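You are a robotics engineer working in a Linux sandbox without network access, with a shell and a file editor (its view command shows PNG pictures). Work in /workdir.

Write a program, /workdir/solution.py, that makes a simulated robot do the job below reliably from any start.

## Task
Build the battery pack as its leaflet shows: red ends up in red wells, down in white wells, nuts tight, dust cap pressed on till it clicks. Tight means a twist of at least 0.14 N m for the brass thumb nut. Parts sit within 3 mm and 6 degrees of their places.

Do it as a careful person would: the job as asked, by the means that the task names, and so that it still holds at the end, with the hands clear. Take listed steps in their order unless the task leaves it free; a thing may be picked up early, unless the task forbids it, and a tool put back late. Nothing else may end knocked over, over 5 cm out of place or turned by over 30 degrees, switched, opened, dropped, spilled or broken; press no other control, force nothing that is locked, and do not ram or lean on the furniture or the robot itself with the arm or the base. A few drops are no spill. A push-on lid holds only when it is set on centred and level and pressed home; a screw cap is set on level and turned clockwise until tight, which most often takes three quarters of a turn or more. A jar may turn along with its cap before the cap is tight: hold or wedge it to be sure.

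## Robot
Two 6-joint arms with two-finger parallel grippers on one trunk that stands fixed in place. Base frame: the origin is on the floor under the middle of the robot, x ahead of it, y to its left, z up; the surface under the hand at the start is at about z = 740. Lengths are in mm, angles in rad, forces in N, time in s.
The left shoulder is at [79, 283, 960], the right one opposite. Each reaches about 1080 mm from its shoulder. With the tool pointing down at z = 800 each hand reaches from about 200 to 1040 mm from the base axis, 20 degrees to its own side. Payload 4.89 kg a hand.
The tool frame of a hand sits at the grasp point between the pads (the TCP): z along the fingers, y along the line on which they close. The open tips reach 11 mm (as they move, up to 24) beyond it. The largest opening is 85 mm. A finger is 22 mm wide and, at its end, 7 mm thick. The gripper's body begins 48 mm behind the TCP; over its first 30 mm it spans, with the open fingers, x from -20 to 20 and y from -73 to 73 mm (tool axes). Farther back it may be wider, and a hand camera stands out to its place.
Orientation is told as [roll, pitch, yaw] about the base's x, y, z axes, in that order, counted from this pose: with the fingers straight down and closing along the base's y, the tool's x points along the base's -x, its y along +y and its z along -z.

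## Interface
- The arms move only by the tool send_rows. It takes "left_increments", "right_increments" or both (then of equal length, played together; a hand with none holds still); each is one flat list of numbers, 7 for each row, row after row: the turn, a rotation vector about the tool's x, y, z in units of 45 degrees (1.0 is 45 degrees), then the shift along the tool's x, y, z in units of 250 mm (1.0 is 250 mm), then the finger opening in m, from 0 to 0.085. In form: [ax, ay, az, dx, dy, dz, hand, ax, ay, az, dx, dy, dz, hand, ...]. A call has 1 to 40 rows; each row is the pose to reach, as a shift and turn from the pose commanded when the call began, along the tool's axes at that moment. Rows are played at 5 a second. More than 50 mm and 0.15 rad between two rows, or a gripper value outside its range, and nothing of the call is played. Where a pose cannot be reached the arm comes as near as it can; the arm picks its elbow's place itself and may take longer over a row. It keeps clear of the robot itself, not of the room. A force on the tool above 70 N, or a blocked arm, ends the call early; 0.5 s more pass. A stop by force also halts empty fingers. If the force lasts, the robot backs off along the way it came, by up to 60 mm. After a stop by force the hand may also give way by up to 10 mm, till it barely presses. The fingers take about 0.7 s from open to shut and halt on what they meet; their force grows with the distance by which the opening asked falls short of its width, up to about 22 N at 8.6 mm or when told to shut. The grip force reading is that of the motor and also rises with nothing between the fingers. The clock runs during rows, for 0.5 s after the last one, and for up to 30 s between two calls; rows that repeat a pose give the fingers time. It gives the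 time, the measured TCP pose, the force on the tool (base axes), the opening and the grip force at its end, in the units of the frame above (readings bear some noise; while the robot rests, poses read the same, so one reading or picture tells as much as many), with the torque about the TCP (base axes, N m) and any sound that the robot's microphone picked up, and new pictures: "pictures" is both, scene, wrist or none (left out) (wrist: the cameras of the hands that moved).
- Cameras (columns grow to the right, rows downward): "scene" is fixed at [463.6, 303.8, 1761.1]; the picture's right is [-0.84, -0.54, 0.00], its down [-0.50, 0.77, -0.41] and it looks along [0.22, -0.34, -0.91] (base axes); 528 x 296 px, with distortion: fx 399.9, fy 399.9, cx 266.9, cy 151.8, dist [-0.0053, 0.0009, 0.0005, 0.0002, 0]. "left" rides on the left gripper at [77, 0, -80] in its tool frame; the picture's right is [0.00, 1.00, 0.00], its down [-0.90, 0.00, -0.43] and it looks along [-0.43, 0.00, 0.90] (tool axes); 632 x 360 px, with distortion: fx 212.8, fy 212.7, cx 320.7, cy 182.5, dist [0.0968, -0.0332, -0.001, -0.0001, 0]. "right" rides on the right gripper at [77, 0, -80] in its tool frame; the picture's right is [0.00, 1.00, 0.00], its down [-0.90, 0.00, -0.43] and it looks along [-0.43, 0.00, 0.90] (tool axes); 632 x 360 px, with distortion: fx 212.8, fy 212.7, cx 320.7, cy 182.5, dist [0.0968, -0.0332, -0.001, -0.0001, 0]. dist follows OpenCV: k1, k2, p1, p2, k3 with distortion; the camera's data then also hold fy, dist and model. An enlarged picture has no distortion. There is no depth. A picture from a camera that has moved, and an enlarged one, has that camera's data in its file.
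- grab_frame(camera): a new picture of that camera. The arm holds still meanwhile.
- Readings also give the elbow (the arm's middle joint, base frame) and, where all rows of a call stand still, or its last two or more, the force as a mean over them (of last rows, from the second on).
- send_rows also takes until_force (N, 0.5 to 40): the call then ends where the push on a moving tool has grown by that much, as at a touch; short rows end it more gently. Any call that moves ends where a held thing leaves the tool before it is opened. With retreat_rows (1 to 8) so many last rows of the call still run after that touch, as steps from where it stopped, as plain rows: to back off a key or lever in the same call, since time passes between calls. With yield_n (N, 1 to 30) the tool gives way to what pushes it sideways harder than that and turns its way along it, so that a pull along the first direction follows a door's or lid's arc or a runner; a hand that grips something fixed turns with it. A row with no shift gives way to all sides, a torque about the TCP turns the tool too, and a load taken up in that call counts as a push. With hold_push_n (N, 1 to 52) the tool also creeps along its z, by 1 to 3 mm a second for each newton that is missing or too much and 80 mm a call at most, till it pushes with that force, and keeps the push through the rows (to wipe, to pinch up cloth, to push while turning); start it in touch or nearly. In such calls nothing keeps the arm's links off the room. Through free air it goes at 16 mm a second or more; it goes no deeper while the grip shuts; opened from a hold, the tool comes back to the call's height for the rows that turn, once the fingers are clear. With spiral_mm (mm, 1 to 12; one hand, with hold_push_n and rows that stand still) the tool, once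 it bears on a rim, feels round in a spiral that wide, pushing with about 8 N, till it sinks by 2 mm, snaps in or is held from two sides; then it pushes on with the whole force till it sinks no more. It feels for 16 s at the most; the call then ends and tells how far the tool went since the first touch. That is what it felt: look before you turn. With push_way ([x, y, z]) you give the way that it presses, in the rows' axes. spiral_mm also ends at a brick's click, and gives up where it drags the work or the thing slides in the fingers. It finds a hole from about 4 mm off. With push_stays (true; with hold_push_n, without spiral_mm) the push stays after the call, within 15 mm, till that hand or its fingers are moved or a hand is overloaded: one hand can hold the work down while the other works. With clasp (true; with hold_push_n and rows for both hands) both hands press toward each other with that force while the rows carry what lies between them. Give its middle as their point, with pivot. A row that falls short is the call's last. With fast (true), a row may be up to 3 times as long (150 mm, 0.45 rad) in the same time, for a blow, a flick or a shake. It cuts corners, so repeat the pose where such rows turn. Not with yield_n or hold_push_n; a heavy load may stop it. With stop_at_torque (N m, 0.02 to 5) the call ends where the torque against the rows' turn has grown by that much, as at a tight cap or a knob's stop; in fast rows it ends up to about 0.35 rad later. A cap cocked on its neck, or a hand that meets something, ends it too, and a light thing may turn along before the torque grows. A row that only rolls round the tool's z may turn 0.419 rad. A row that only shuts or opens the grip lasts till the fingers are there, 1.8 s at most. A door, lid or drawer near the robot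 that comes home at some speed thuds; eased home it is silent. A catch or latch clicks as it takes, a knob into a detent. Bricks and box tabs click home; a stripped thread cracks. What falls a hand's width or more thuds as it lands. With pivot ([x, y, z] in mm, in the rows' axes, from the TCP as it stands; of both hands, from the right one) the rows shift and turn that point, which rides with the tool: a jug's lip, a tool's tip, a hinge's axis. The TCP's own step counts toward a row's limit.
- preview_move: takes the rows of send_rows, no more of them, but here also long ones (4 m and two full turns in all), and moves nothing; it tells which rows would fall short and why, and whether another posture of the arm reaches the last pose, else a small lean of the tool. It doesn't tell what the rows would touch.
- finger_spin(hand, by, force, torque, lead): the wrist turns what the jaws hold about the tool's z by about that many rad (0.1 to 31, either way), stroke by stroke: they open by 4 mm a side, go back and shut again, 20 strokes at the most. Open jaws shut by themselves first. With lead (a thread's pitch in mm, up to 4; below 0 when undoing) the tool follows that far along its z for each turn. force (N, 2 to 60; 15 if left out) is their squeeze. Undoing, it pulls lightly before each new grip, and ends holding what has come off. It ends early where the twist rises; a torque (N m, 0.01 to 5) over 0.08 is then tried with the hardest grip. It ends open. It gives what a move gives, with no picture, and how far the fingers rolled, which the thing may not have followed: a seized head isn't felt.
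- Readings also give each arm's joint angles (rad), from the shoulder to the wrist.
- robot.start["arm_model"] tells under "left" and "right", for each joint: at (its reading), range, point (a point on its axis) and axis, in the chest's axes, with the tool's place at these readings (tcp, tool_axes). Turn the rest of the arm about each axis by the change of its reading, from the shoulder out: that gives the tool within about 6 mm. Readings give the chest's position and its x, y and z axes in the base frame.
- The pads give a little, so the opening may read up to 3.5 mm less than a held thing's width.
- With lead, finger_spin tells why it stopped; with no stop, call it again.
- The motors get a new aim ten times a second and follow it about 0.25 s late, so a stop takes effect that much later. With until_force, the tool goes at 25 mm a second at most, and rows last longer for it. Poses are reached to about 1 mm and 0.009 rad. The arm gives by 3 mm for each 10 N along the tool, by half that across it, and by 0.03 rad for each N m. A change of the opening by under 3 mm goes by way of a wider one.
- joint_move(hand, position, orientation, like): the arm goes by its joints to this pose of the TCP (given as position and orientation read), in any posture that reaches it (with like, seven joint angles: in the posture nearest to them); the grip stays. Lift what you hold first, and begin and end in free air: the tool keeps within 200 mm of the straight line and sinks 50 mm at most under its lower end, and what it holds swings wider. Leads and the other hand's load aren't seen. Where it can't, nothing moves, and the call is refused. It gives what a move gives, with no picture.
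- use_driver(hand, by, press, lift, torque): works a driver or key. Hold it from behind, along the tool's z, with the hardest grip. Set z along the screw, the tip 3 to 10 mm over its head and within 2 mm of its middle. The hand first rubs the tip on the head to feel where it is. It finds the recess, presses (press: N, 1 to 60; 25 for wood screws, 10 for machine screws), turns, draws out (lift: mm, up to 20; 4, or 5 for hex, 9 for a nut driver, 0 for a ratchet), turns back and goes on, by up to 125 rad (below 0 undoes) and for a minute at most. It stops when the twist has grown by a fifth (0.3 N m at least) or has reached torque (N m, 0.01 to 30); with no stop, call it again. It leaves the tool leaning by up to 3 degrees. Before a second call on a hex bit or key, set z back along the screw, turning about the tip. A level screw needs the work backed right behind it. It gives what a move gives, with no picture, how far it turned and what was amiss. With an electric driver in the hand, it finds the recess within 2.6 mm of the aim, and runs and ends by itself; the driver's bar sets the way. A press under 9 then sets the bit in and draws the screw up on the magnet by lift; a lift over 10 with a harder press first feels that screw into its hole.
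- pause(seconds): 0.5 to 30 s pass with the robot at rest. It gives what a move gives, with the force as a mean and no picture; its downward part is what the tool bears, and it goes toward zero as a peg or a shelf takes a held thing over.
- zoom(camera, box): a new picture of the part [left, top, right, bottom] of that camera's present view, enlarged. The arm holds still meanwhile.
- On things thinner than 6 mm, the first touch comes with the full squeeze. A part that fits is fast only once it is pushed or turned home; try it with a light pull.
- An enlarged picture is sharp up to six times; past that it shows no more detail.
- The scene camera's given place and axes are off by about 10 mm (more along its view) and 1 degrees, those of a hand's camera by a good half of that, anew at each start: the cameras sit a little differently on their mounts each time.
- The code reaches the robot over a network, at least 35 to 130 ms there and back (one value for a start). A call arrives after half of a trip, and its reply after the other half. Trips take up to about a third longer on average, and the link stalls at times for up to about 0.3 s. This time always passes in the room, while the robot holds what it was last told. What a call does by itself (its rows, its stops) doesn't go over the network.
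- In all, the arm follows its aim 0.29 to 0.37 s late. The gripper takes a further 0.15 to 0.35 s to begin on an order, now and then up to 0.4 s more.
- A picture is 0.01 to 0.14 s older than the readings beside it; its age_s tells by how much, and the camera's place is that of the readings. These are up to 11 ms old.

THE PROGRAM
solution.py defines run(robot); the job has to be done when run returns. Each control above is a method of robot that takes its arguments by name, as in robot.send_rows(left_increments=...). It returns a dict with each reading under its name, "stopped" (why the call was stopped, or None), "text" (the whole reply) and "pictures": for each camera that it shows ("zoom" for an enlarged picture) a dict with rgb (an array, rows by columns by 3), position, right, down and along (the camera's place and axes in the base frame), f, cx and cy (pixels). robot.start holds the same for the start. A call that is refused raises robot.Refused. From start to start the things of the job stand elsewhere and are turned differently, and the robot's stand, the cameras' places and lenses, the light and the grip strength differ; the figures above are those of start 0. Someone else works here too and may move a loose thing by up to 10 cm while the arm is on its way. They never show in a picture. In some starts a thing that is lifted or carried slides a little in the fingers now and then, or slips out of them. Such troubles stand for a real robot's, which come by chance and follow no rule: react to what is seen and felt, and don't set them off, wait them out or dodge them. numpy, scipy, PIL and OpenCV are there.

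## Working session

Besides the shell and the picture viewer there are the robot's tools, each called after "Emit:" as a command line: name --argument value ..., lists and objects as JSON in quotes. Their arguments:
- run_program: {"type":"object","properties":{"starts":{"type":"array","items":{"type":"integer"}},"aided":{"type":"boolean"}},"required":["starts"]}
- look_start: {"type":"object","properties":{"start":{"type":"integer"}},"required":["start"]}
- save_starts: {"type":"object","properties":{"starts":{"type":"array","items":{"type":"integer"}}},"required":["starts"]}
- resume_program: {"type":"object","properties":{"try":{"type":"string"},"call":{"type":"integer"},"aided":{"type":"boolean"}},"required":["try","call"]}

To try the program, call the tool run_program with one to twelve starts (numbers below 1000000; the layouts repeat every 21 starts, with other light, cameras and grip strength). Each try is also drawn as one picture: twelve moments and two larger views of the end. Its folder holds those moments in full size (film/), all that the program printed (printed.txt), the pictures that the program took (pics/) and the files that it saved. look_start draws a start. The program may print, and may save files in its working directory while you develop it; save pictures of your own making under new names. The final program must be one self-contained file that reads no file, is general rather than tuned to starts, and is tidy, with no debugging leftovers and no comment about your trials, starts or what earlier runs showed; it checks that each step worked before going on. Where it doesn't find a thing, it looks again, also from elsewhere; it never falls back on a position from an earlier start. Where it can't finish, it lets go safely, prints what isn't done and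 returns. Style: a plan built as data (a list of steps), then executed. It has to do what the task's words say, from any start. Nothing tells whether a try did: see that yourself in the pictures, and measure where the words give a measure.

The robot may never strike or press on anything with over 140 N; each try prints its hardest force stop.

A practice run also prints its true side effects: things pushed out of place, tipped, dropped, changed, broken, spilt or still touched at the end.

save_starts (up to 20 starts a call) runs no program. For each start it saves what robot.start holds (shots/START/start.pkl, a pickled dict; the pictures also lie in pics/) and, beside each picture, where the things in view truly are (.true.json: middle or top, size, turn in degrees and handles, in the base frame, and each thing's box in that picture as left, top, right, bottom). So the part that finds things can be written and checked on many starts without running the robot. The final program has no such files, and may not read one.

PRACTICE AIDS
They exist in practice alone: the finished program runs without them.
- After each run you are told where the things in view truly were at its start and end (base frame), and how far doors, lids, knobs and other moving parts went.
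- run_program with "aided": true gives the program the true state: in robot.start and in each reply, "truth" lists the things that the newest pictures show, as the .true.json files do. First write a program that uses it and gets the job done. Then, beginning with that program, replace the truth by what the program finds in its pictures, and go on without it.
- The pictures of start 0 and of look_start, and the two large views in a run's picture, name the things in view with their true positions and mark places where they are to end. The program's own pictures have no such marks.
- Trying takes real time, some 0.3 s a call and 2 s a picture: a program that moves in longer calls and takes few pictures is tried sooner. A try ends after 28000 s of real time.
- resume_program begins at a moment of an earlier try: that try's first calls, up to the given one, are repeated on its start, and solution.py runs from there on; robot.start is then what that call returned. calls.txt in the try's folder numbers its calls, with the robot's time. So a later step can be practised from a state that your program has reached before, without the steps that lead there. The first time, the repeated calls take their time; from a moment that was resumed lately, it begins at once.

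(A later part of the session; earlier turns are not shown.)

```bash
cd /workdir && cat src/a_shapes.py src/b_vision.py
```

```text
"""Builds the battery pack that the leaflet shows.

The hand cameras survey the table and calibrate themselves on the pack case. Every part is then
found by its colours, measured by fitting its outline to an enlarged picture, measured again in
the fingers, set in its place with a force-guarded move and checked there.
Lengths are in mm, angles in rad, forces in N; poses are 4 x 4 matrices.
"""
import itertools
from dataclasses import dataclass, field, replace
from functools import cached_property, lru_cache

import cv2
import numpy as np
from scipy import fft
from scipy.optimize import least_squares
from scipy.spatial import ConvexHull
from scipy.spatial.transform import Rotation

TABLE = 740.0


class Trouble(Exception):
    """An attempt did not work; the step may be tried again."""


class Dropped(Trouble):
    """A part has slipped out of the fingers."""

    def __init__(self, shape, frame):
        super().__init__(f'the {shape.name} slipped out of the fingers')
        self.shape, self.frame = shape, frame


# ---------------------------------------------------------------- poses

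def pose(position=(0, 0, 0), turn=(0, 0, 0)):
    result = np.eye(4)
    result[:3, :3] = cv2.Rodrigues(np.array(turn, float))[0]
    result[:3, 3] = position
    return result


def shift(x=0.0, y=0.0, z=0.0):
    return pose((x, y, z))


def spin(angle):
    return pose(turn=(0, 0, angle))


def inverse(frame):
    return np.linalg.inv(frame)


def carry(frame, points):
    return np.asarray(points, float) @ frame[:3, :3].T + frame[:3, 3]


def turn_of(frame):
    return Rotation.from_matrix(frame[:3, :3]).as_rotvec()


def heading(frame):
    return np.arctan2(frame[1, 0], frame[0, 0])


def tilt(frame):
    return np.arccos(np.clip(frame[2, 2], -1, 1))


def wrap(angle, period=2 * np.pi):
    return (angle + period / 2) % period - period / 2


def nearest_turn(frame, like, period):
    """The pose, turned about its own z by whole periods (0: freely) to be most like the other."""
    angle = heading(inverse(frame) @ like)
    return frame @ spin(angle - wrap(angle, period) if period else angle)


def apart(a, b):
    """The level distance between two poses."""
    return np.linalg.norm(a[:2, 3] - b[:2, 3])


DOWN = pose(turn=(0, np.pi, 0))


def tool_pose(position, yaw=0.0, lean=0.0):
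    """Fingers down, turned by yaw, their tips leaning away from the hand camera by lean."""
    return shift(*position) @ spin(yaw) @ pose(turn=(0, -lean, 0)) @ DOWN


def yaw_of(tool):
    return np.arctan2(-tool[0, 1], tool[1, 1])


# ---------------------------------------------------------------- shapes

@dataclass(frozen=True)
class Prism:
    """An upright prism on a rounded rectangle. One that is not solid is a hole or a marking."""
    hx: float
    hy: float
    corner: float
    z0: float
    z1: float
    colour: str = ''
    x: float = 0.0
    y: float = 0.0
    solid: bool = True

    def distance(self, points):
        """The signed distance from the prism's wall, seen from above."""
        dx = np.abs(points[..., 0] - self.x) - self.hx + self.corner
        dy = np.abs(points[..., 1] - self.y) - self.hy + self.corner
        return (np.hypot(np.maximum(dx, 0), np.maximum(dy, 0))
                + np.minimum(np.maximum(dx, dy), 0) - self.corner)

    @cached_property
    def contour(self):
        arcs = []
        for k, (sx, sy) in enumerate([(1, 1), (-1, 1), (-1, -1), (1, -1)]):
            angle = (k + np.linspace(0, 1, 25)) * np.pi / 2
            arcs.append(np.c_[self.x + sx * (self.hx - self.corner) + self.corner * np.cos(angle),
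                              self.y + sy * (self.hy - self.corner) + self.corner * np.sin(angle)])
        return np.vstack(arcs + [arcs[0][:1]])

    def outline(self, z, spacing):
        """Evenly spaced points round the prism at height z, and their tangents."""
        run = np.r_[0, np.cumsum(np.linalg.norm(np.diff(self.contour, axis=0), axis=1) + 1e-9)]
        count = max(16, int(run[-1] / spacing))
        where = (np.arange(count) + 0.5) * run[-1] / count

        def at(s):
            return np.c_[np.interp(s, run, self.contour[:, 0]),
                         np.interp(s, run, self.contour[:, 1]), np.full(count, float(z))]
        tangents = at(where + 0.2) - at(where - 0.2)
        return at(where), tangents / np.linalg.norm(tangents, axis=1)[:, None]

    def flanks(self, eye, spacing):
        """The two upright lines in which the prism's wall ends for an eye at this point."""
        rays = self.contour - eye[:2]
        ahead = np.array([self.x, self.y]) - eye[:2]
        angles = np.arctan2(rays @ [-ahead[1], ahead[0]], rays @ ahead)
        heights = np.arange(self.z0 + spacing, self.z1 - spacing / 2, spacing)
        points = np.array([[*self.contour[k], z] for k in (angles.argmin(), angles.argmax())
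                           for z in heights]).reshape(-1, 3)
        return points, np.tile([0.0, 0.0, 1.0], (len(points), 1))

    def grown(self, by):
        return replace(self, hx=self.hx + by, hy=self.hy + by, corner=self.corner + by)

    def moved(self, x, y, z):
        return replace(self, x=self.x + x, y=self.y + y, z0=self.z0 + z, z1=self.z1 + z)

    def hides(self, points, eye, margin):
        """Which of the points lie behind the prism, grown by margin, for an eye at this point."""
        rays = eye - points
        rise = np.where(np.abs(rays[:, 2]) < 1e-6, 1e-6, rays[:, 2])
        ends = np.sort([(self.z0 - margin - points[:, 2]) / rise,
                        (self.z1 + margin - points[:, 2]) / rise], axis=0).clip(0, 1)
        level = rays[:, :2]
        square = (level ** 2).sum(1) + 1e-9
        nearest = (([self.x, self.y] - points[:, :2]) * level).sum(1) / square
        span = np.hypot(self.hx, self.hy) / np.sqrt(square)
        along = np.clip(nearest + np.linspace(-1, 1, 13)[:, None] * span, *ends)
        inside = self.distance(points[:, :2] + along[..., None] * level) < margin
        return inside.any(0) & (ends[1] > ends[0])


def rod(radius, z0, z1, colour='', x=0.0, y=0.0):
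    return Prism(radius, radius, radius, z0, z1, colour, x, y)


def mark(hx, hy, corner, z, colour='', x=0.0, y=0.0):
    return Prism(hx, hy, corner, z, z, colour, x, y, solid=False)


def spot(radius, z, colour='', x=0.0, y=0.0):
    return mark(radius, radius, radius, z, colour, x, y)


@dataclass(frozen=True, eq=False)
class Shape:
    """A part, with its origin in the middle of its foot; later prisms paint over earlier ones."""
    name: str
    prisms: tuple
    levels: tuple = ()          # heights at which its colours are looked for
    period: float = np.pi       # turn after which it looks the same; 0 for a round part
    spacing: float = 1.0        # between the points of its edges

    @cached_property
    def solids(self):
        return [p for p in self.prisms if p.solid]

    @cached_property
    def height(self):
        return max(p.z1 for p in self.prisms)

    @cached_property
    def radius(self):
        return max(np.linalg.norm(p.contour, axis=1).max() for p in self.prisms)

    def outlines(self, end):
        found = []
        for prism in self.prisms if end == 'z1' else self.solids:
            z = getattr(prism, end)
            points, tangents = prism.outline(z, self.spacing)
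            free = np.ones(len(points), bool)
            for other in self.solids:
                if prism.solid and other is not prism and other.z0 <= z <= other.z1:
                    free &= other.distance(points) > -0.05
            found.append((points[free], tangents[free]))
        return found

    @cached_property
    def rims(self):
        return self.outlines('z1')

    @cached_property
    def feet(self):
        return self.outlines('z0')

    def edges(self, eye, feet=False):
        """Points and tangents of the edges that the shape shows to an eye in its own frame."""
        lines = self.rims + (self.feet if feet else [])
        lines += [p.flanks(eye, self.spacing) for p in self.solids
                  if p.z1 - p.z0 > 10 and p.distance(eye) > 5]
        points, tangents = (np.vstack(column) for column in zip(*lines))
        seen = np.ones(len(points), bool)
        for prism in self.solids:
            seen &= ~prism.hides(points, eye, -0.2)
        return points[seen], tangents[seen]

    def paint(self, points):
        """The colours at these points of its own frame."""
        colours = np.full(points.shape[:-1], '', object)
        for prism in self.prisms:
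            level = (points[..., 2] > prism.z0 - 0.01) & (points[..., 2] < prism.z1 + 0.01)
            colours[level & (prism.distance(points) < 0)] = prism.colour
        return colours

    @cached_property
    def skin(self):
        """Points all round the shape's walls."""
        return np.vstack([p.outline(z, 4)[0] for p in self.solids
                          for z in np.linspace(p.z0, p.z1, 2 + int((p.z1 - p.z0) / 20))])

    def middle(self, frame):
        """A level frame in the middle of the shape."""
        return pose(carry(frame, (0, 0, self.height / 2)))

    def beside(self, frame, points):
        """How far these points are from the shape at this pose, seen from above."""
        sides = ConvexHull(carry(frame, self.skin)[:, :2]).equations.astype(np.float32)
        return (np.float32(points[..., :2]) @ sides[:, :2].T + sides[:, 2]).max(-1)

    def distance(self, points):
        """How far these points of its own frame are from the shape or the space under it."""
        return np.min([np.maximum(p.distance(points), points[..., 2] - p.z1)
                       for p in self.solids], axis=0)


WELLS = [(x, y) for y in (18.0, -18.0) for x in (0.0, 25.0, -25.0)]
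STUDS = (48.0, -48.0)
HOLDER_FLOOR, LEAFLET_SLOPE, LEAFLET_TOP = 5.0, 2.2, 285.0
DECK, WELL_FLOOR, SLOT_FLOOR, STUD_TOP = 20.0, 5.0, 5.0, 107.0
THREAD_TOP, PITCH = 95.5, 0.8


def plate(hx, hy, colour):
    """A flat part with an ear for each stud."""
    return (Prism(hx, hy, 8, 0, 8, colour), Prism(58, 11, 9, 0, 8, colour),
            *(spot(3, 8, '', x) for x in STUDS))


CASE = Shape('pack case', (
    Prism(59, 33, 8, 0, DECK, 'dark'), mark(26.55, 4.05, 0.1, DECK, 'dark'),
    *(spot(r, DECK, 'well', x, y) for x, y in WELLS for r in (12.15, 10.8)),
    *(rod(2.47, DECK, STUD_TOP - 2, '', x) for x in STUDS)), (DECK,), spacing=2.0)
CELL_RED_UP = Shape('cell', (rod(10.47, 1, 61, 'purple'), rod(10.47, 61, 69.2, 'red'),
                             spot(3.85, 70.4)), (25, 50, 69), 0)
CELL_RED_DOWN = Shape('cell', (rod(10.5, 1, 68.7, 'purple'), spot(9.6, 70, 'white')), (25, 50, 70), 0)
BOARD = Shape('monitor board', (Prism(26, 3.5, 0.7, 0, 64, 'green'),), (18, 64), spacing=1.5)
SLEEVE = Shape('sleeve', (rod(6.5, 0, 32, 'white'), spot(2.85, 32)), (10, 22, 32), 0, 0.7)
GRID = Shape('cell grid', (*plate(40, 32.5, 'orange'), mark(27.1, 4.4, 0.1, 8),
                           *(spot(11.5, 8, '', x, y) for x, y in WELLS)), (8,), spacing=2.0)
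CONTACTS = Shape('contact board', (*plate(38, 29, 'blue'),
                                   *(mark(5, 23, 0.1, 8, '', x) for x in (-25, 0, 25))),
                 (8,), spacing=1.5)
LID = Shape('lid', (*plate(38, 29, 'dark'), Prism(8, 4.5, 2, 8, 17, 'yellow'),
                    *(spot(1.75, 17, 'yellow', x) for x in (-3.6, 3.6))), (8,), spacing=1.5)
NUT = Shape('thumb nut', (rod(10.9, 0, 12, 'yellow'), spot(2.73, 12)), (12,), 0, 0.8)
CAP = Shape('dust cap', (Prism(11.5, 8, 3, 0, 14, 'red'),), (5, 13), spacing=0.8)
CELLS = (CELL_RED_UP, CELL_RED_DOWN)
PLATES = (GRID, CONTACTS, LID)


def stacked(plates):
    """The case and these (plate, seat) pairs as one shape."""
    prisms = [prism.moved(*seat[:3, 3]) for shape, seat in plates for prism in shape.prisms]
    top = max([DECK] + [seat[2, 3] + shape.levels[0] for shape, seat in plates])
    return replace(CASE, prisms=(*CASE.prisms, *prisms), levels=(top,))


def tip_reach(gap):
    """How far the finger tips stand beyond the TCP at this opening."""
    return np.sqrt(56.8 ** 2 - (gap / 2 - 5.4) ** 2) - 32.3


@lru_cache
def gripper(gap):
    """The fingers, their links, the body and the camera of a hand, in its tool frame."""
    tip, y = tip_reach(gap), gap / 2
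    prisms = [rod(39, -200, -88), Prism(20, 72, 3, -90, tip - 72),
              Prism(10, 21, 1, -125, -83, x=-48)]
    for side in (1, -1):
        prisms += [Prism(11, 3.5, 1, tip - 38, tip, y=side * (y + 3.5)),
                   Prism(7.5, 3.5, 1, tip - 38, tip - 6, y=side * (y + 10)),
                   Prism(14, 10, 1, tip - 48, tip - 37, y=side * (y + 10)),
                   Prism(18, 22, 1, tip - 72, tip - 46, y=side * (0.8 * y + 24))]
    return Shape('hand', tuple(prisms), spacing=7.0)


CAMERA_BODY = Prism(28, 15, 2, -115, -72, x=68)
CAMERA_CORNERS = [(96, 15, -72), (96, -15, -72)]


# ---------------------------------------------------------------- pictures

MAT_TINT = np.array([0.80, 1.0, 0.85], np.float32)


class Camera:
    """What is learnt about a hand camera: the error of its mount and how it sees the green mat."""

    def __init__(self, picture):
        self.focal, self.centre = picture['f'], np.array([picture['cx'], picture['cy']])
        self.size = np.array(picture['rgb'].shape[1::-1])
        self.error = np.eye(4)
        self.mat = MAT_TINT * 140
        self.offsets = []           # where the pictures tell that it sits, in the tool frame
        self.told = None            # their mean

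    def box_round(self, points):
        """The part of the camera's picture that holds these points of the tool frame."""
        local = carry(inverse(self.mount), points)
        rays = (local[:, :2] / np.maximum(local[:, 2:], 1)).clip(-1.5, 1.5)
        square = (rays ** 2).sum(1, keepdims=True).clip(0, 1.5)
        pixels = self.focal * rays * (1 + 0.097 * square - 0.033 * square ** 2) + self.centre
        low, high = pixels.min(0), pixels.max(0)
        size = self.size * np.clip(((high - low) / self.size).max(), 1 / 6, 1)
        corner = ((low + high - size) / 2).clip(0, self.size - size)
        return [*corner, *(corner + size)]

    def learn_tint(self, views):
        pixels = np.vstack([view.rgb[::4, ::4].reshape(-1, 3) for view in views])
        hue, saturation, value = cv2.cvtColor(pixels[None] / np.float32(255), cv2.COLOR_RGB2HSV)[0].T
        mat = (hue > 70) & (hue < 180) & (saturation > 0.08) & (saturation < 0.45) & (value > 0.2)
        if mat.sum() > 500:
            self.mat = np.median(pixels[mat], axis=0).astype(np.float32)
        for view in views:
            view.__dict__.pop('colours', None)

    def learn_place(self, offset):
        if len(self.offsets) < 12:
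            self.offsets.append(offset)
            rest = [inverse(offset) @ other for other in self.offsets]
            self.told = offset @ pose(np.mean([r[:3, 3] for r in rest], axis=0),
                                      np.mean([turn_of(r) for r in rest], axis=0))

    @property
    def mount(self):
        """The camera's pose in the tool frame."""
        return self.told @ self.error
< truncated lines 377-446 >
...7) & (value > 0.3) & ~masks['blue'])
        masks['well'] = masks['red'] | masks['white']
        return {name: mask.astype(np.uint8) * 255 for name, mask in masks.items()}

    @cached_property
    def open_pixels(self):
        """A mask of where no finger stands in the picture."""
        mask = np.full(self.rgb.shape[:2], 255, np.uint8)
        for prism in self.fingers.solids[3:]:
            corners = [[*xy, z] for xy in prism.contour[::12] for z in (prism.z0, prism.z1)]
            hull = cv2.convexHull(self.project(corners, self.tool).clip(-9e3, 9e3).astype(np.int32))
            cv2.fillConvexPoly(mask, hull, 0)
        return cv2.erode(mask, np.ones((9, 9), np.uint8))

    def share(self, colour, points, frame):
        """How many of these points show this colour, as a share of those in the picture."""
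        pixels = self.project(points, frame)
        u, v = np.round(pixels[self.inside(pixels)]).astype(int).T
        return self.colours[colour][v, u].mean() / 255 if len(u) else 0.0


# ---------------------------------------------------------------- fitting outlines

@dataclass
class Fit:
    pose: np.ndarray
    support: float      # share of the expected edge points at which the pictures show an edge
    count: int          # of expected edge points
    matches: list


def expected_edges(view, shape, frame, others, feet):
    """The edge points that a view should show of a shape, their pixels and their normals there."""
    points, tangents = shape.edges((inverse(frame) @ view.frame)[:3, 3], feet)
    seen = view.unhidden(points, frame, others)
    points, tangents = points[seen], tangents[seen]
    pixels = view.project(points, frame)
    along = view.project(points + 0.1 * tangents, frame) - pixels
    along /= np.linalg.norm(along, axis=1)[:, None] + 1e-9
    return points, pixels, np.c_[along[:, 1], -along[:, 0]]


def nearest_edges(view, pixels, normals, reach):
    """How far along each normal the picture's edge lies, and whether there is one."""
    steps = np.arange(-np.ceil(reach) - 1, np.ceil(reach) + 1.1, 0.5)
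    profile = 0
    for aside in (-1.5, 0, 1.5):
        at = (pixels[:, None] + steps[:, None] * normals[:, None]
              + aside * (normals[:, ::-1] * [1, -1])[:, None]).astype(np.float32)
        profile += cv2.remap(view.smooth, at, None, cv2.INTER_LINEAR,
                             borderMode=cv2.BORDER_REPLICATE) / 3
    slope = np.linalg.norm(profile[:, 2:] - profile[:, :-2], axis=2)
    before, here, after, steps = slope[:, :-2], slope[:, 1:-1], slope[:, 2:], steps[2:-2]
    peaks = here * (here >= before) * (here >= after)
    best = np.argmax(np.sqrt(peaks) * np.exp(-(steps / reach) ** 2), axis=1)
    a, b, c, peak = (values[np.arange(len(best)), best] for values in (before, here, after, peaks))
    offset = steps[best] + 0.25 * np.clip((a - c) / np.minimum(a - 2 * b + c, -1e-9), -2, 2)
    return offset, peak > 0.012


def search(view, shape, frame, spans, others=(), feet=False):
    """The pose near frame at which the shape's edges meet most edges of the picture.

    spans gives (half range, step) for some of the motions along and about the base's x, y and z.
    """
    points, pixels, normals = expected_edges(view, shape, frame, others, feet)
    if len(points) < 12:
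        return frame
    pick = np.linspace(0, len(points) - 1, min(len(points), 220)).astype(int)
    points, normals = points[pick], normals[pick].astype(np.float32)
    scale = view.focal / np.linalg.norm(frame[:3, 3] - view.frame[:3, 3])
    blur = max(0.8, 0.3 * scale * min(step for k, (_, step) in spans.items() if k < 3))
    image = cv2.GaussianBlur(view.smooth, (0, 0), blur)
    du, dv = (cv2.Sobel(image, cv2.CV_32F, *order) * blur / 8 for order in ((1, 0), (0, 1)))
    tensor = np.dstack([(du * du).sum(2), 2 * (du * dv).sum(2), (dv * dv).sum(2)])
    weights = np.c_[normals[:, 0] ** 2, normals[:, 0] * normals[:, 1], normals[:, 1] ** 2]
    axes = [np.linspace(-spans[k][0], spans[k][0], 2 * round(spans[k][0] / spans[k][1]) + 1)
            if k in spans else [0.0] for k in range(6)]
    shifts = np.array(list(itertools.product(*axes[:3])))
    middle = shape.middle(frame)
    best, best_score = frame, -1
    for turn in itertools.product(*axes[3:]):
        turned = middle @ pose(turn=turn) @ inverse(middle) @ frame
        at = view.project(carry(turned, points) + shifts[:, None]).astype(np.float32)
        across = (cv2.remap(tensor, at, None, cv2.INTER_LINEAR) * weights).sum(2).clip(0)
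        scores = (across / (across + 0.02 ** 2)).mean(1)
        if scores.max() > best_score:
            best, best_score = pose(shifts[scores.argmax()]) @ turned, scores.max()
    return best


def refine(views, shape, frame, sigmas, others=(), feet=False, reach=1.2, axes=None):
    """Fits a shape's edges to the views; sigmas tell how freely it moves along and about the axes."""
    sigmas, motion = np.array(sigmas, float), np.zeros(6)
    axes = shape.middle(frame) if axes is None else axes
    start = inverse(axes) @ frame
    matches, count, good = [], 0, 0

    def moved(by):
        return axes @ pose(by[:3], by[3:]) @ start

    def misfit(by):
        return np.concatenate([((view.project(points, moved(by)) - pixels) * normals).sum(1) / scale
                               for view, points, pixels, normals, scale in matches])

    for width in (reach, 0.6 * reach, 0.4, 0.35):
        matches, count = [], 0
        for view in views:
            points, pixels, normals = expected_edges(view, shape, moved(motion), others, feet)
            if len(points):
                scale = view.focal / np.linalg.norm(frame[:3, 3] - view.frame[:3, 3])
                offset, found = nearest_edges(view, pixels, normals, max(2.0, width * scale))
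                pixels = pixels + offset[:, None] * normals
                matches.append((view, points[found], pixels[found], normals[found], scale))
                count += len(points)
        if sum(len(match[1]) for match in matches) < 12:
            return Fit(frame, 0.0, count, [])
        for _ in range(4):
            errors = misfit(motion)
            slopes = np.array([misfit(motion + 0.01 * step) - errors
                               for step in np.diag(sigmas)]).T / 0.01
            weights = 1 / (1 + (3 * errors / width) ** 2) / 0.4 ** 2
            motion -= sigmas * np.linalg.solve(slopes.T * weights @ slopes + np.eye(6),
                                               slopes.T * weights @ errors + motion / sigmas)
        limit = np.concatenate([np.full(len(match[1]), max(0.3, 0.9 / match[4])) for match in matches])
        good = (np.abs(misfit(motion)) < limit).sum()
    return Fit(moved(motion), good / count, count, matches)


def best_of(fits):
    return max(fits, key=lambda fit: fit.support)


FIXED = 1e-4
ON_TABLE = (5, 5, FIXED, FIXED, FIXED, 0.2)
UNTURNED = (1, 1, FIXED, FIXED, FIXED, FIXED)
PLAY = (0.4, 0.4, FIXED, FIXED, FIXED, 0.005)
FREE = (10, 10, 10, 0.1, 0.1, 0.2)


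def calibrate(views, guesses):
    """Finds the error of a camera's mount from its views of the case, and the case's pose."""
    def free_fit(view, guess):
        return refine([view], CASE, refine([view], CASE, guess, FREE, reach=2.0).pose, FREE)

    def apply(values):
        camera.error = pose(values[:3], values[3:6])
        return pose((*values[6:8], TABLE), (0, 0, values[8]))

    def misfit(values):
        place = apply(values)
        return np.concatenate([((view.project(points, place) - pixels) * normals).sum(1) / scale
                               for fit in fits for view, points, pixels, normals, scale in fit.matches])

    camera, case = views[0].camera, guesses[0]
    before = camera.error
    spans = {0: (7.5, 1.5), 1: (7.5, 1.5), 2: (16, 2), 5: (0.12, 0.03)}
    fits = [free_fit(view, search(view, CASE, guess, spans)) for view, guess in zip(views, guesses)]
    if sum(fit.support > 0.42 for fit in fits) < 3:
        raise Trouble('the case is not clear in the pictures')
    values = np.r_[camera.error[:3, 3], turn_of(camera.error), case[:2, 3], heading(case)]
    for softness in (2.0, 0.5, 0.2, 0.2):
        values = least_squares(misfit, values, x_scale='jac', loss='cauchy', f_scale=softness).x
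        case = apply(values)
        fits = [best_of([fit, free_fit(view, case)]) for view, fit in zip(views, fits)]
    if np.median(np.abs(misfit(values))) > 0.25:
        camera.error = before
        raise Trouble('the pictures of the case do not agree')
    return case


# ---------------------------------------------------------------- searching the table

class Chart:
    """Views laid over a level grid, to find parts by their colours and to tell where it is free."""

    def __init__(self, views, middle, half, step=2.0):
        self.views, self.step = views, step
        self.corner = np.array(middle, float) - half
        self.shape = tuple((np.ones(2) * half * 2 / step).astype(int))
        self.places = self.corner + step * np.moveaxis(np.indices(self.shape), 0, -1)
        self.cache = {}

    def lay(self, view, mask, z):
        """A mask of a view as it falls on the level z over the table; rows run along x."""
        plane = np.array([[0, self.step, self.corner[0]], [self.step, 0, self.corner[1]],
                          [0, 0, TABLE + z], [0, 0, 1]])
        lens = np.array([[view.focal, 0, view.centre[0]], [0, view.focal, view.centre[1]], [0, 0, 1]])
        mapping = lens @ (inverse(view.frame) @ plane)[:3]
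        laid = cv2.warpPerspective(mask, mapping, self.shape[::-1],
                                   flags=cv2.INTER_LINEAR | cv2.WARP_INVERSE_MAP)
        rows, columns = np.ogrid[:self.shape[0], :self.shape[1]]
        ahead = mapping[2, 0] * columns + mapping[2, 1] * rows + mapping[2, 2] > 0
        return laid * ahead / np.float32(255)

    def share(self, colour, z):
        """For each place at this level, the share of the views that show the colour there."""
        if (colour, z) not in self.cache:
            votes = sum(self.lay(view, view.open_pixels & view.colours[colour] if colour
                                 else view.open_pixels, z) for view in self.views)
            self.cache[colour, z] = votes / np.maximum(self.share('', z), 1) if colour else votes
        return self.cache[colour, z]

    def patches(self, colour, z, length):
        """Where the views agree on a colour, without the tape and other lines of this length."""
        share, line = self.share(colour, z), np.ones((int(length / self.step) | 1, 1), np.uint8)
        lines = np.maximum(*(cv2.morphologyEx(share, cv2.MORPH_OPEN, k) for k in (line, line.T)))
        return (share - lines) ** 1.5

    def seen_through(self, colours, z):
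        """Where, at this level, some view looks through to one of these colours."""
        found = np.zeros(self.shape, bool)
        for view in self.views:
            mask = np.bitwise_or.reduce([view.colours[colour] for colour in colours])
            mask = cv2.erode(mask & view.open_pixels, np.ones((3, 3), np.uint8))
            found |= self.lay(view, mask, z) > 0.6
        return found

    def covers(self, places):
        return ((places >= self.corner) & (places <= self.places[-1, -1])).all(-1)

    def taken_from(self, other, values):
        """The values of another chart at this chart's places."""
        index = np.round((self.places - other.corner) / other.step).astype(int)
        return values[tuple(np.moveaxis(index.clip(0, np.array(other.shape) - 1), -1, 0))]

    def opened(self, mask, size):
        """The mask without what is narrower than size."""
        square = np.ones((int(size / self.step) | 1,) * 2, np.uint8)
        return cv2.morphologyEx(mask.astype(np.uint8), cv2.MORPH_OPEN, square) > 0

    def mat(self):
        """Where the green mat lies."""
        green = self.opened(self.share('mat', 0) > 0.5, 40).astype(np.uint8)
        outlines = cv2.findContours(green, cv2.RETR_EXTERNAL, cv2.CHAIN_APPROX_SIMPLE)[0]
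        if not outlines:
            raise Trouble('the green mat is not in view')
        left, top, width, height = cv2.boundingRect(max(outlines, key=cv2.contourArea))
        green[:] = 0
        green[top:top + height, left:left + width] = 1
        return green > 0

    def relief(self):
        """How high things stand at each place, and where the leaning leaflets are."""
        covered = ~self.opened(self.share('floor', 0) > 0.45, 24)
        leaflets = self.opened(covered, 170) & (self.places[..., 0] > 550)
        standing = self.opened(self.share('floor', 0) < 0.4, 28)
        standing |= ~self.seen_through(['floor', 'pale'], 0)
        heights = np.zeros(self.shape)
        for z in range(10, 120, 10):
            heights[standing] = z
            standing &= ~self.seen_through(['floor'] if z < 20 else ['floor', 'pale'], z)
        depth = np.zeros(self.shape[1])
        for row, leaning in zip(heights, leaflets):
            depth = (depth + self.step) * leaning
            row[leaning] = np.minimum(LEAFLET_SLOPE * depth, LEAFLET_TOP)[leaning]
        return heights, leaflets

    def find(self, shape, most, allowed=True, near=None):
        """The places that look most like the shape, best first, as (score, pose)."""
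        half = int((shape.radius + 7) / self.step)
        axis = np.arange(half, -half - 1, -1) * self.step
        grid = np.dstack([*np.meshgrid(axis, axis, indexing='ij'), np.zeros((len(axis),) * 2)])
        up = np.array([0, 0, 1.0])
        size = [fft.next_fast_len(length + 2 * half, True) for length in self.shape]
        layers = {(colour, z): fft.rfft2(self.patches(colour, z, 3 * shape.radius + 45), size)
                  for z in shape.levels for colour in set(shape.paint(grid + z * up).flat) - {''}}
        best, best_yaw = np.full(self.shape, -1.0), np.zeros(self.shape)
        for yaw in np.arange(0, shape.period, min(0.2, 7 / shape.radius)) if shape.period else [0]:
            local = carry(spin(-yaw), grid)
            close, spectrum = shape.distance(local) < 7, 0
            for (colour, z), layer in layers.items():
                own = shape.paint(local + z * up) == colour
                kernel = own / own.sum() - (close & ~own) / (close & ~own).sum()
                spectrum = spectrum + layer * fft.rfft2(np.float32(kernel / len(layers)), size)
            score = fft.irfft2(spectrum, size)[half:, half:][:self.shape[0], :self.shape[1]]
            best_yaw[score > best] = yaw
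            best = np.maximum(best, score)
        if near:
            allowed = allowed & (np.linalg.norm(self.places - near[0][:2, 3], axis=2) < near[1])
        best = np.where(allowed, best, -1)
        found = []
        for _ in range(most):
            at = np.unravel_index(best.argmax(), best.shape)
            found.append((best[at], pose((*self.places[at], TABLE), (0, 0, best_yaw[at]))))
            best[np.linalg.norm(self.places - self.places[at], axis=2) < max(shape.radius, 20)] = -1
        return found
```

```bash
cd /workdir && sed -n 48,125p src/b_vision.py && cat src/c_hands.py
```

```text
        """The camera's pose in the tool frame."""
        return self.told @ self.error


def camera_pose(picture):
    axes = np.array([picture['right'], picture['down'], picture['along']], float).T
    return pose(picture['position'], Rotation.from_matrix(axes).as_rotvec())


class View:
    """An enlarged picture of a hand camera, with the fingers that stand in it."""

    def __init__(self, picture, camera, tool, gap):
        self.rgb = np.ascontiguousarray(picture['rgb'])
        self.focal = picture['f']
        self.centre = np.array([picture['cx'], picture['cy']])
        self.told = camera_pose(picture)
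        self.camera = camera
        self.fingers = gripper(gap)
        camera.learn_place(inverse(tool) @ self.told)

    @property
    def frame(self):
        return self.told @ self.camera.error

    @property
    def tool(self):
        return self.frame @ inverse(self.camera.mount)

    def project(self, points, frame=np.eye(4)):
        """The pixels of points that are given in this frame."""
        local = carry(inverse(self.frame) @ frame, points)
        return self.focal * local[..., :2] / np.maximum(local[..., 2:], 1) + self.centre

    def inside(self, pixels, border=4):
        size = np.array(self.rgb.shape[1::-1])
        return ((pixels > border) & (pixels < size - 1 - border)).all(-1)

    def unhidden(self, points, frame, others=()):
        """Which points of this frame no finger and none of the other (shape, pose) pairs hide."""
        seen = self.inside(self.project(points, frame))
        for shape, place in [(self.fingers, self.tool), *others]:
            local = carry(inverse(place) @ frame, points)
            eye = (inverse(place) @ self.frame)[:3, 3]
            for prism in shape.solids:
                seen &= ~prism.hides(local, eye, 0.6)
        return seen

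    @cached_property
    def smooth(self):
        return cv2.GaussianBlur(np.sqrt(self.rgb / np.float32(255)), (0, 0), 0.8)

    @cached_property
    def colours(self):
        """Masks of the colours that matter, judged against the look of the mat."""
        rgb = cv2.GaussianBlur(self.rgb, (0, 0), 0.6) * (MAT_TINT / self.camera.mat)
        hue, sat, value = cv2.split(cv2.cvtColor(rgb.astype(np.float32), cv2.COLOR_RGB2HSV))
        greenish = (hue > 95) & (hue < 175)
        bluish = (hue > 190) & (hue < 236)
        masks = {
            'red': ((hue > 335) | (hue < 12)) & (sat > 0.25) & (value > 0.35),
            'orange': (hue >= 12) & (hue < 36) & (sat > 0.33) & (value > 0.5),
            'yellow': (hue < 70) & (((hue >= 34) & (sat > 0.33) & (value > 0.3))
                                    | ((hue > 44) & (sat > 0.17) & (value > 1.4))),
            'green': greenish & (sat > 0.38),
            'blue': bluish & (sat > 0.25) & (sat + value / 2 > 1.03) & (value > 0.6),
            'purple': (hue >= 238) & (hue < 320) & (sat > 0.18),
            'white': (sat < 0.15) & (value > 0.95),
            'pale': (sat < 0.25) & (value > 0.8),
            'dark': (value < 0.9) & ((sat < 0.1) | (~greenish & (sat < 0.2)) | (value < 0.25)),
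            'mat': greenish & (sat > 0.11) & (sat < 0.38) & (value > 0.3)}
        masks['floor'] = masks['mat'] | (bluish & (sat > 0.17) & (value > 0.3) & ~masks['blue'])
        masks['well'] = masks['red'] | masks['white']
        return {name: mask.astype(np.uint8) * 255 for name, mask in masks.items()}

    @cached_property
    def open_pixels(self):
        """A mask of where no finger stands in the picture."""


# ---------------------------------------------------------------- moving

class Link:
    """The robot and its latest readings."""

    def __init__(self, robot):
        self.robot = robot
        self.reading = dict(robot.start)
        self.sounds = []

    def do(self, control, **arguments):
        try:
            reply = getattr(self.robot, control)(**arguments)
        except self.robot.Refused as refusal:
            raise Trouble(f'{control} was refused: {refusal}') from refusal
        self.reading.update(reply)
        self.sounds.append(str(reply.get('heard', '')))
        return reply


def swing_of(tool):
    """The shortest turn that takes straight down to the direction of the fingers."""
    axis = np.cross([0, 0, -1], tool[:3, 2])
    return axis * np.arctan2(np.linalg.norm(axis), -tool[2, 2]) / (np.linalg.norm(axis) + 1e-12)


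class Hand:
    """One arm with its gripper and its camera."""

    OPEN = 85.0

    def __init__(self, link, name):
        self.link, self.name = link, name
        self.side = 1 if name == 'left' else -1
        self.base = np.add(link.reading['chest position'], link.reading['arm_model'][name]['point'][0])
        self.camera = Camera(link.reading['pictures'][name])
        self.rest = tool_pose((450, 440 * self.side, 1060))
        self.aim = self.tool        # the commanded pose, from which rows count
        self.opening = self.OPEN
        self.held = None            # the part in the fingers
        self.grip = np.eye(4)       # its pose in the tool frame

    def read(self, what):
        return np.array(self.link.reading[f'{self.name}_{what}'], float)

    @property
    def tool(self):
        turn = Rotation.from_euler('xyz', self.read('orientation')).as_rotvec()
        return pose(self.read('position'), turn) @ DOWN

    @property
    def gap(self):
        return float(self.read('finger_gap'))

    @property
    def load(self):
        """The held part and its pose, as a list that may be empty."""
        return [(self.held, self.tool @ self.grip)] if self.held else []

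    def bearing(self, tool):
        """The direction of the upright plane in which the arm folds."""
        x, y, _ = carry(tool, (0, 0, -242)) - self.base
        return np.arctan2(y, x) + self.side * np.arcsin(min(1, 134 / np.hypot(x, y)))

    def awkwardness(self, tool):
        """How far the wrist is rolled from its middle."""
        return abs(wrap(yaw_of(tool) - self.bearing(tool)))

    def posture(self, tool):
        """Points along the forearm and wrist for this tool pose, or None if it is out of reach."""
        bearing, along, back = self.bearing(tool), tool[:3, 2], tool[:3, 0]
        across = np.array([np.sin(bearing), -np.cos(bearing), 0])
        axis = np.cross(across, along)
        if np.linalg.norm(axis) < 0.25:
            return None
        axis /= np.linalg.norm(axis)
        wrist = carry(tool, (0, 0, -242))
        joint = wrist - 100 * axis - 134 * self.side * across
        stretch = np.linalg.norm(joint - self.base)
        roll = np.arctan2(np.cross(axis, back) @ along, -axis @ back)
        if not 220 < stretch < 812 or abs(roll) > 2.92:
            return None
        lift = np.arccos((425 ** 2 + stretch ** 2 - 392 ** 2) / (2 * 425 * stretch))
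        elbow = self.base + carry(pose(turn=across * lift), joint - self.base) * 425 / stretch
        return np.array([wrist, wrist - 100 * axis, joint, *np.linspace(joint, elbow, 5)[1:]])

    def reaches(self, *tools):
        return all(self.posture(tool) is not None for tool in tools)

    def within_reach(self, tool):
        """The pose, drawn toward the shoulder as far as it takes to reach it."""
        inward = (self.base - tool[:3, 3]) * [1, 1, 0]
        for share in np.arange(0, 0.5, 0.01):
            if self.reaches(pose(share * inward) @ tool):
                return pose(share * inward) @ tool
        raise Trouble(f'the {self.name} hand cannot take this pose')

    def line(self, start, goal, shares):
        """Poses on the straight way, turning in the sense that the wrist allows."""
        ends = []
        for tool in (start, goal):
            swing, bearing = swing_of(tool), self.bearing(tool)
            yaw = bearing + wrap(yaw_of(pose(turn=-swing) @ tool) - bearing)
            ends.append(np.r_[tool[:3, 3], swing, yaw])
        steps = [ends[0] + share * (ends[1] - ends[0]) for share in shares]
        return [pose(step[:3], step[3:6]) @ spin(step[6]) @ DOWN for step in steps]

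    def play(self, poses, **options):
        """Sends one row for each pose and tells why the call was stopped, if it was."""
        rows = []
        for target in poses:
            step = inverse(self.aim) @ target
            rows += [*turn_of(step) / (np.pi / 4), *step[:3, 3] / 250, self.opening / 1000]
        options[f'{self.name}_increments'] = [float(value) for value in rows]
        stopped = self.link.do('send_rows', pictures='none', **options)['stopped']
        self.follow(poses[-1], stopped)
        if self.held and not self.opening and (self.gap < 3 or 'left the tool' in (stopped or '')):
            note('DROP', self.held.name, (self.tool @ self.grip)[:3, 3], self.gap, stopped)
            dropped, self.held = Dropped(*self.load[0]), None
            raise dropped
        return stopped

    def follow(self, goal, stopped):
        """Keeps track of the commanded pose, which the measured one follows with some play."""
        miss = inverse(goal) @ self.tool
        if stopped:
            self.aim = self.tool
        elif np.linalg.norm(self.read('contact_force')) > 4:
            self.aim = goal
        elif np.linalg.norm(miss[:3, 3]) > 2.5 or np.linalg.norm(turn_of(miss)) > 0.02:
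            self.aim = self.tool
        else:
            self.aim = goal @ pose(0.1 * miss[:3, 3], 0.1 * turn_of(miss))

    def move(self, goal, pace=1.0, opening=None):
        """Goes through free air, easing in and out."""
        if opening is not None:
            self.opening = opening
        probe = self.line(self.aim, goal, np.linspace(0, 1, 9))
        steps = [inverse(a) @ b for a, b in zip(probe, probe[1:])]
        length = 8 * max(max(np.linalg.norm(s[:3, 3]) / 44, np.linalg.norm(turn_of(s)) / 0.135)
                         for s in steps)
        count = int(np.ceil(1.5 * length / pace)) + 1
        if count > 38:
            self.move(probe[4], pace)
            return self.move(goal, pace)
        time = np.arange(1, count + 1) / count
        stopped = self.play(self.line(self.aim, goal, [*time ** 2 * (3 - 2 * time), 1]))
        if stopped:
            raise Trouble(f'the {self.name} hand was stopped: {stopped}')

    def feel(self, goal, force, step=2.0):
        """Goes slowly till the push has grown by force, and tells whether it met something."""
        count = int(np.clip(np.ceil(np.linalg.norm((goal - self.aim)[:3, 3]) / step), 1, 40))
        shares = np.arange(1, count + 1) / count
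        return bool(self.play(self.line(self.aim, goal, shares), until_force=force))

    def push(self):
        """The force on the resting tool."""
        self.link.do('pause', seconds=0.5)
        return self.read('mean force')

    def set_fingers(self, opening):
        self.opening = float(np.clip(opening, 0, self.OPEN))
        self.play([self.aim] * 2)

    def twirl(self, angle, torque):
        """Spins what is between the fingers down its thread; tells how far, and if it stopped."""
        reply = self.link.do('finger_spin', hand=self.name, by=float(angle), force=15,
                             torque=torque, lead=PITCH)
        self.aim, self.opening = self.tool, self.gap
        note('spin', angle, torque, reply['fingers rolled'], reply['stopped'], self.tool[:3, 3])
        return reply['fingers rolled'], reply['stopped']

    def view(self, box):
        picture = self.link.do('zoom', camera=self.name, box=[int(v) for v in box])['pictures']['zoom']
        return View(picture, self.camera, self.tool, round(self.gap))

    def look(self, points):
        """An enlarged picture that holds these points."""
        return self.view(self.camera.box_round(carry(inverse(self.tool), points)))
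```

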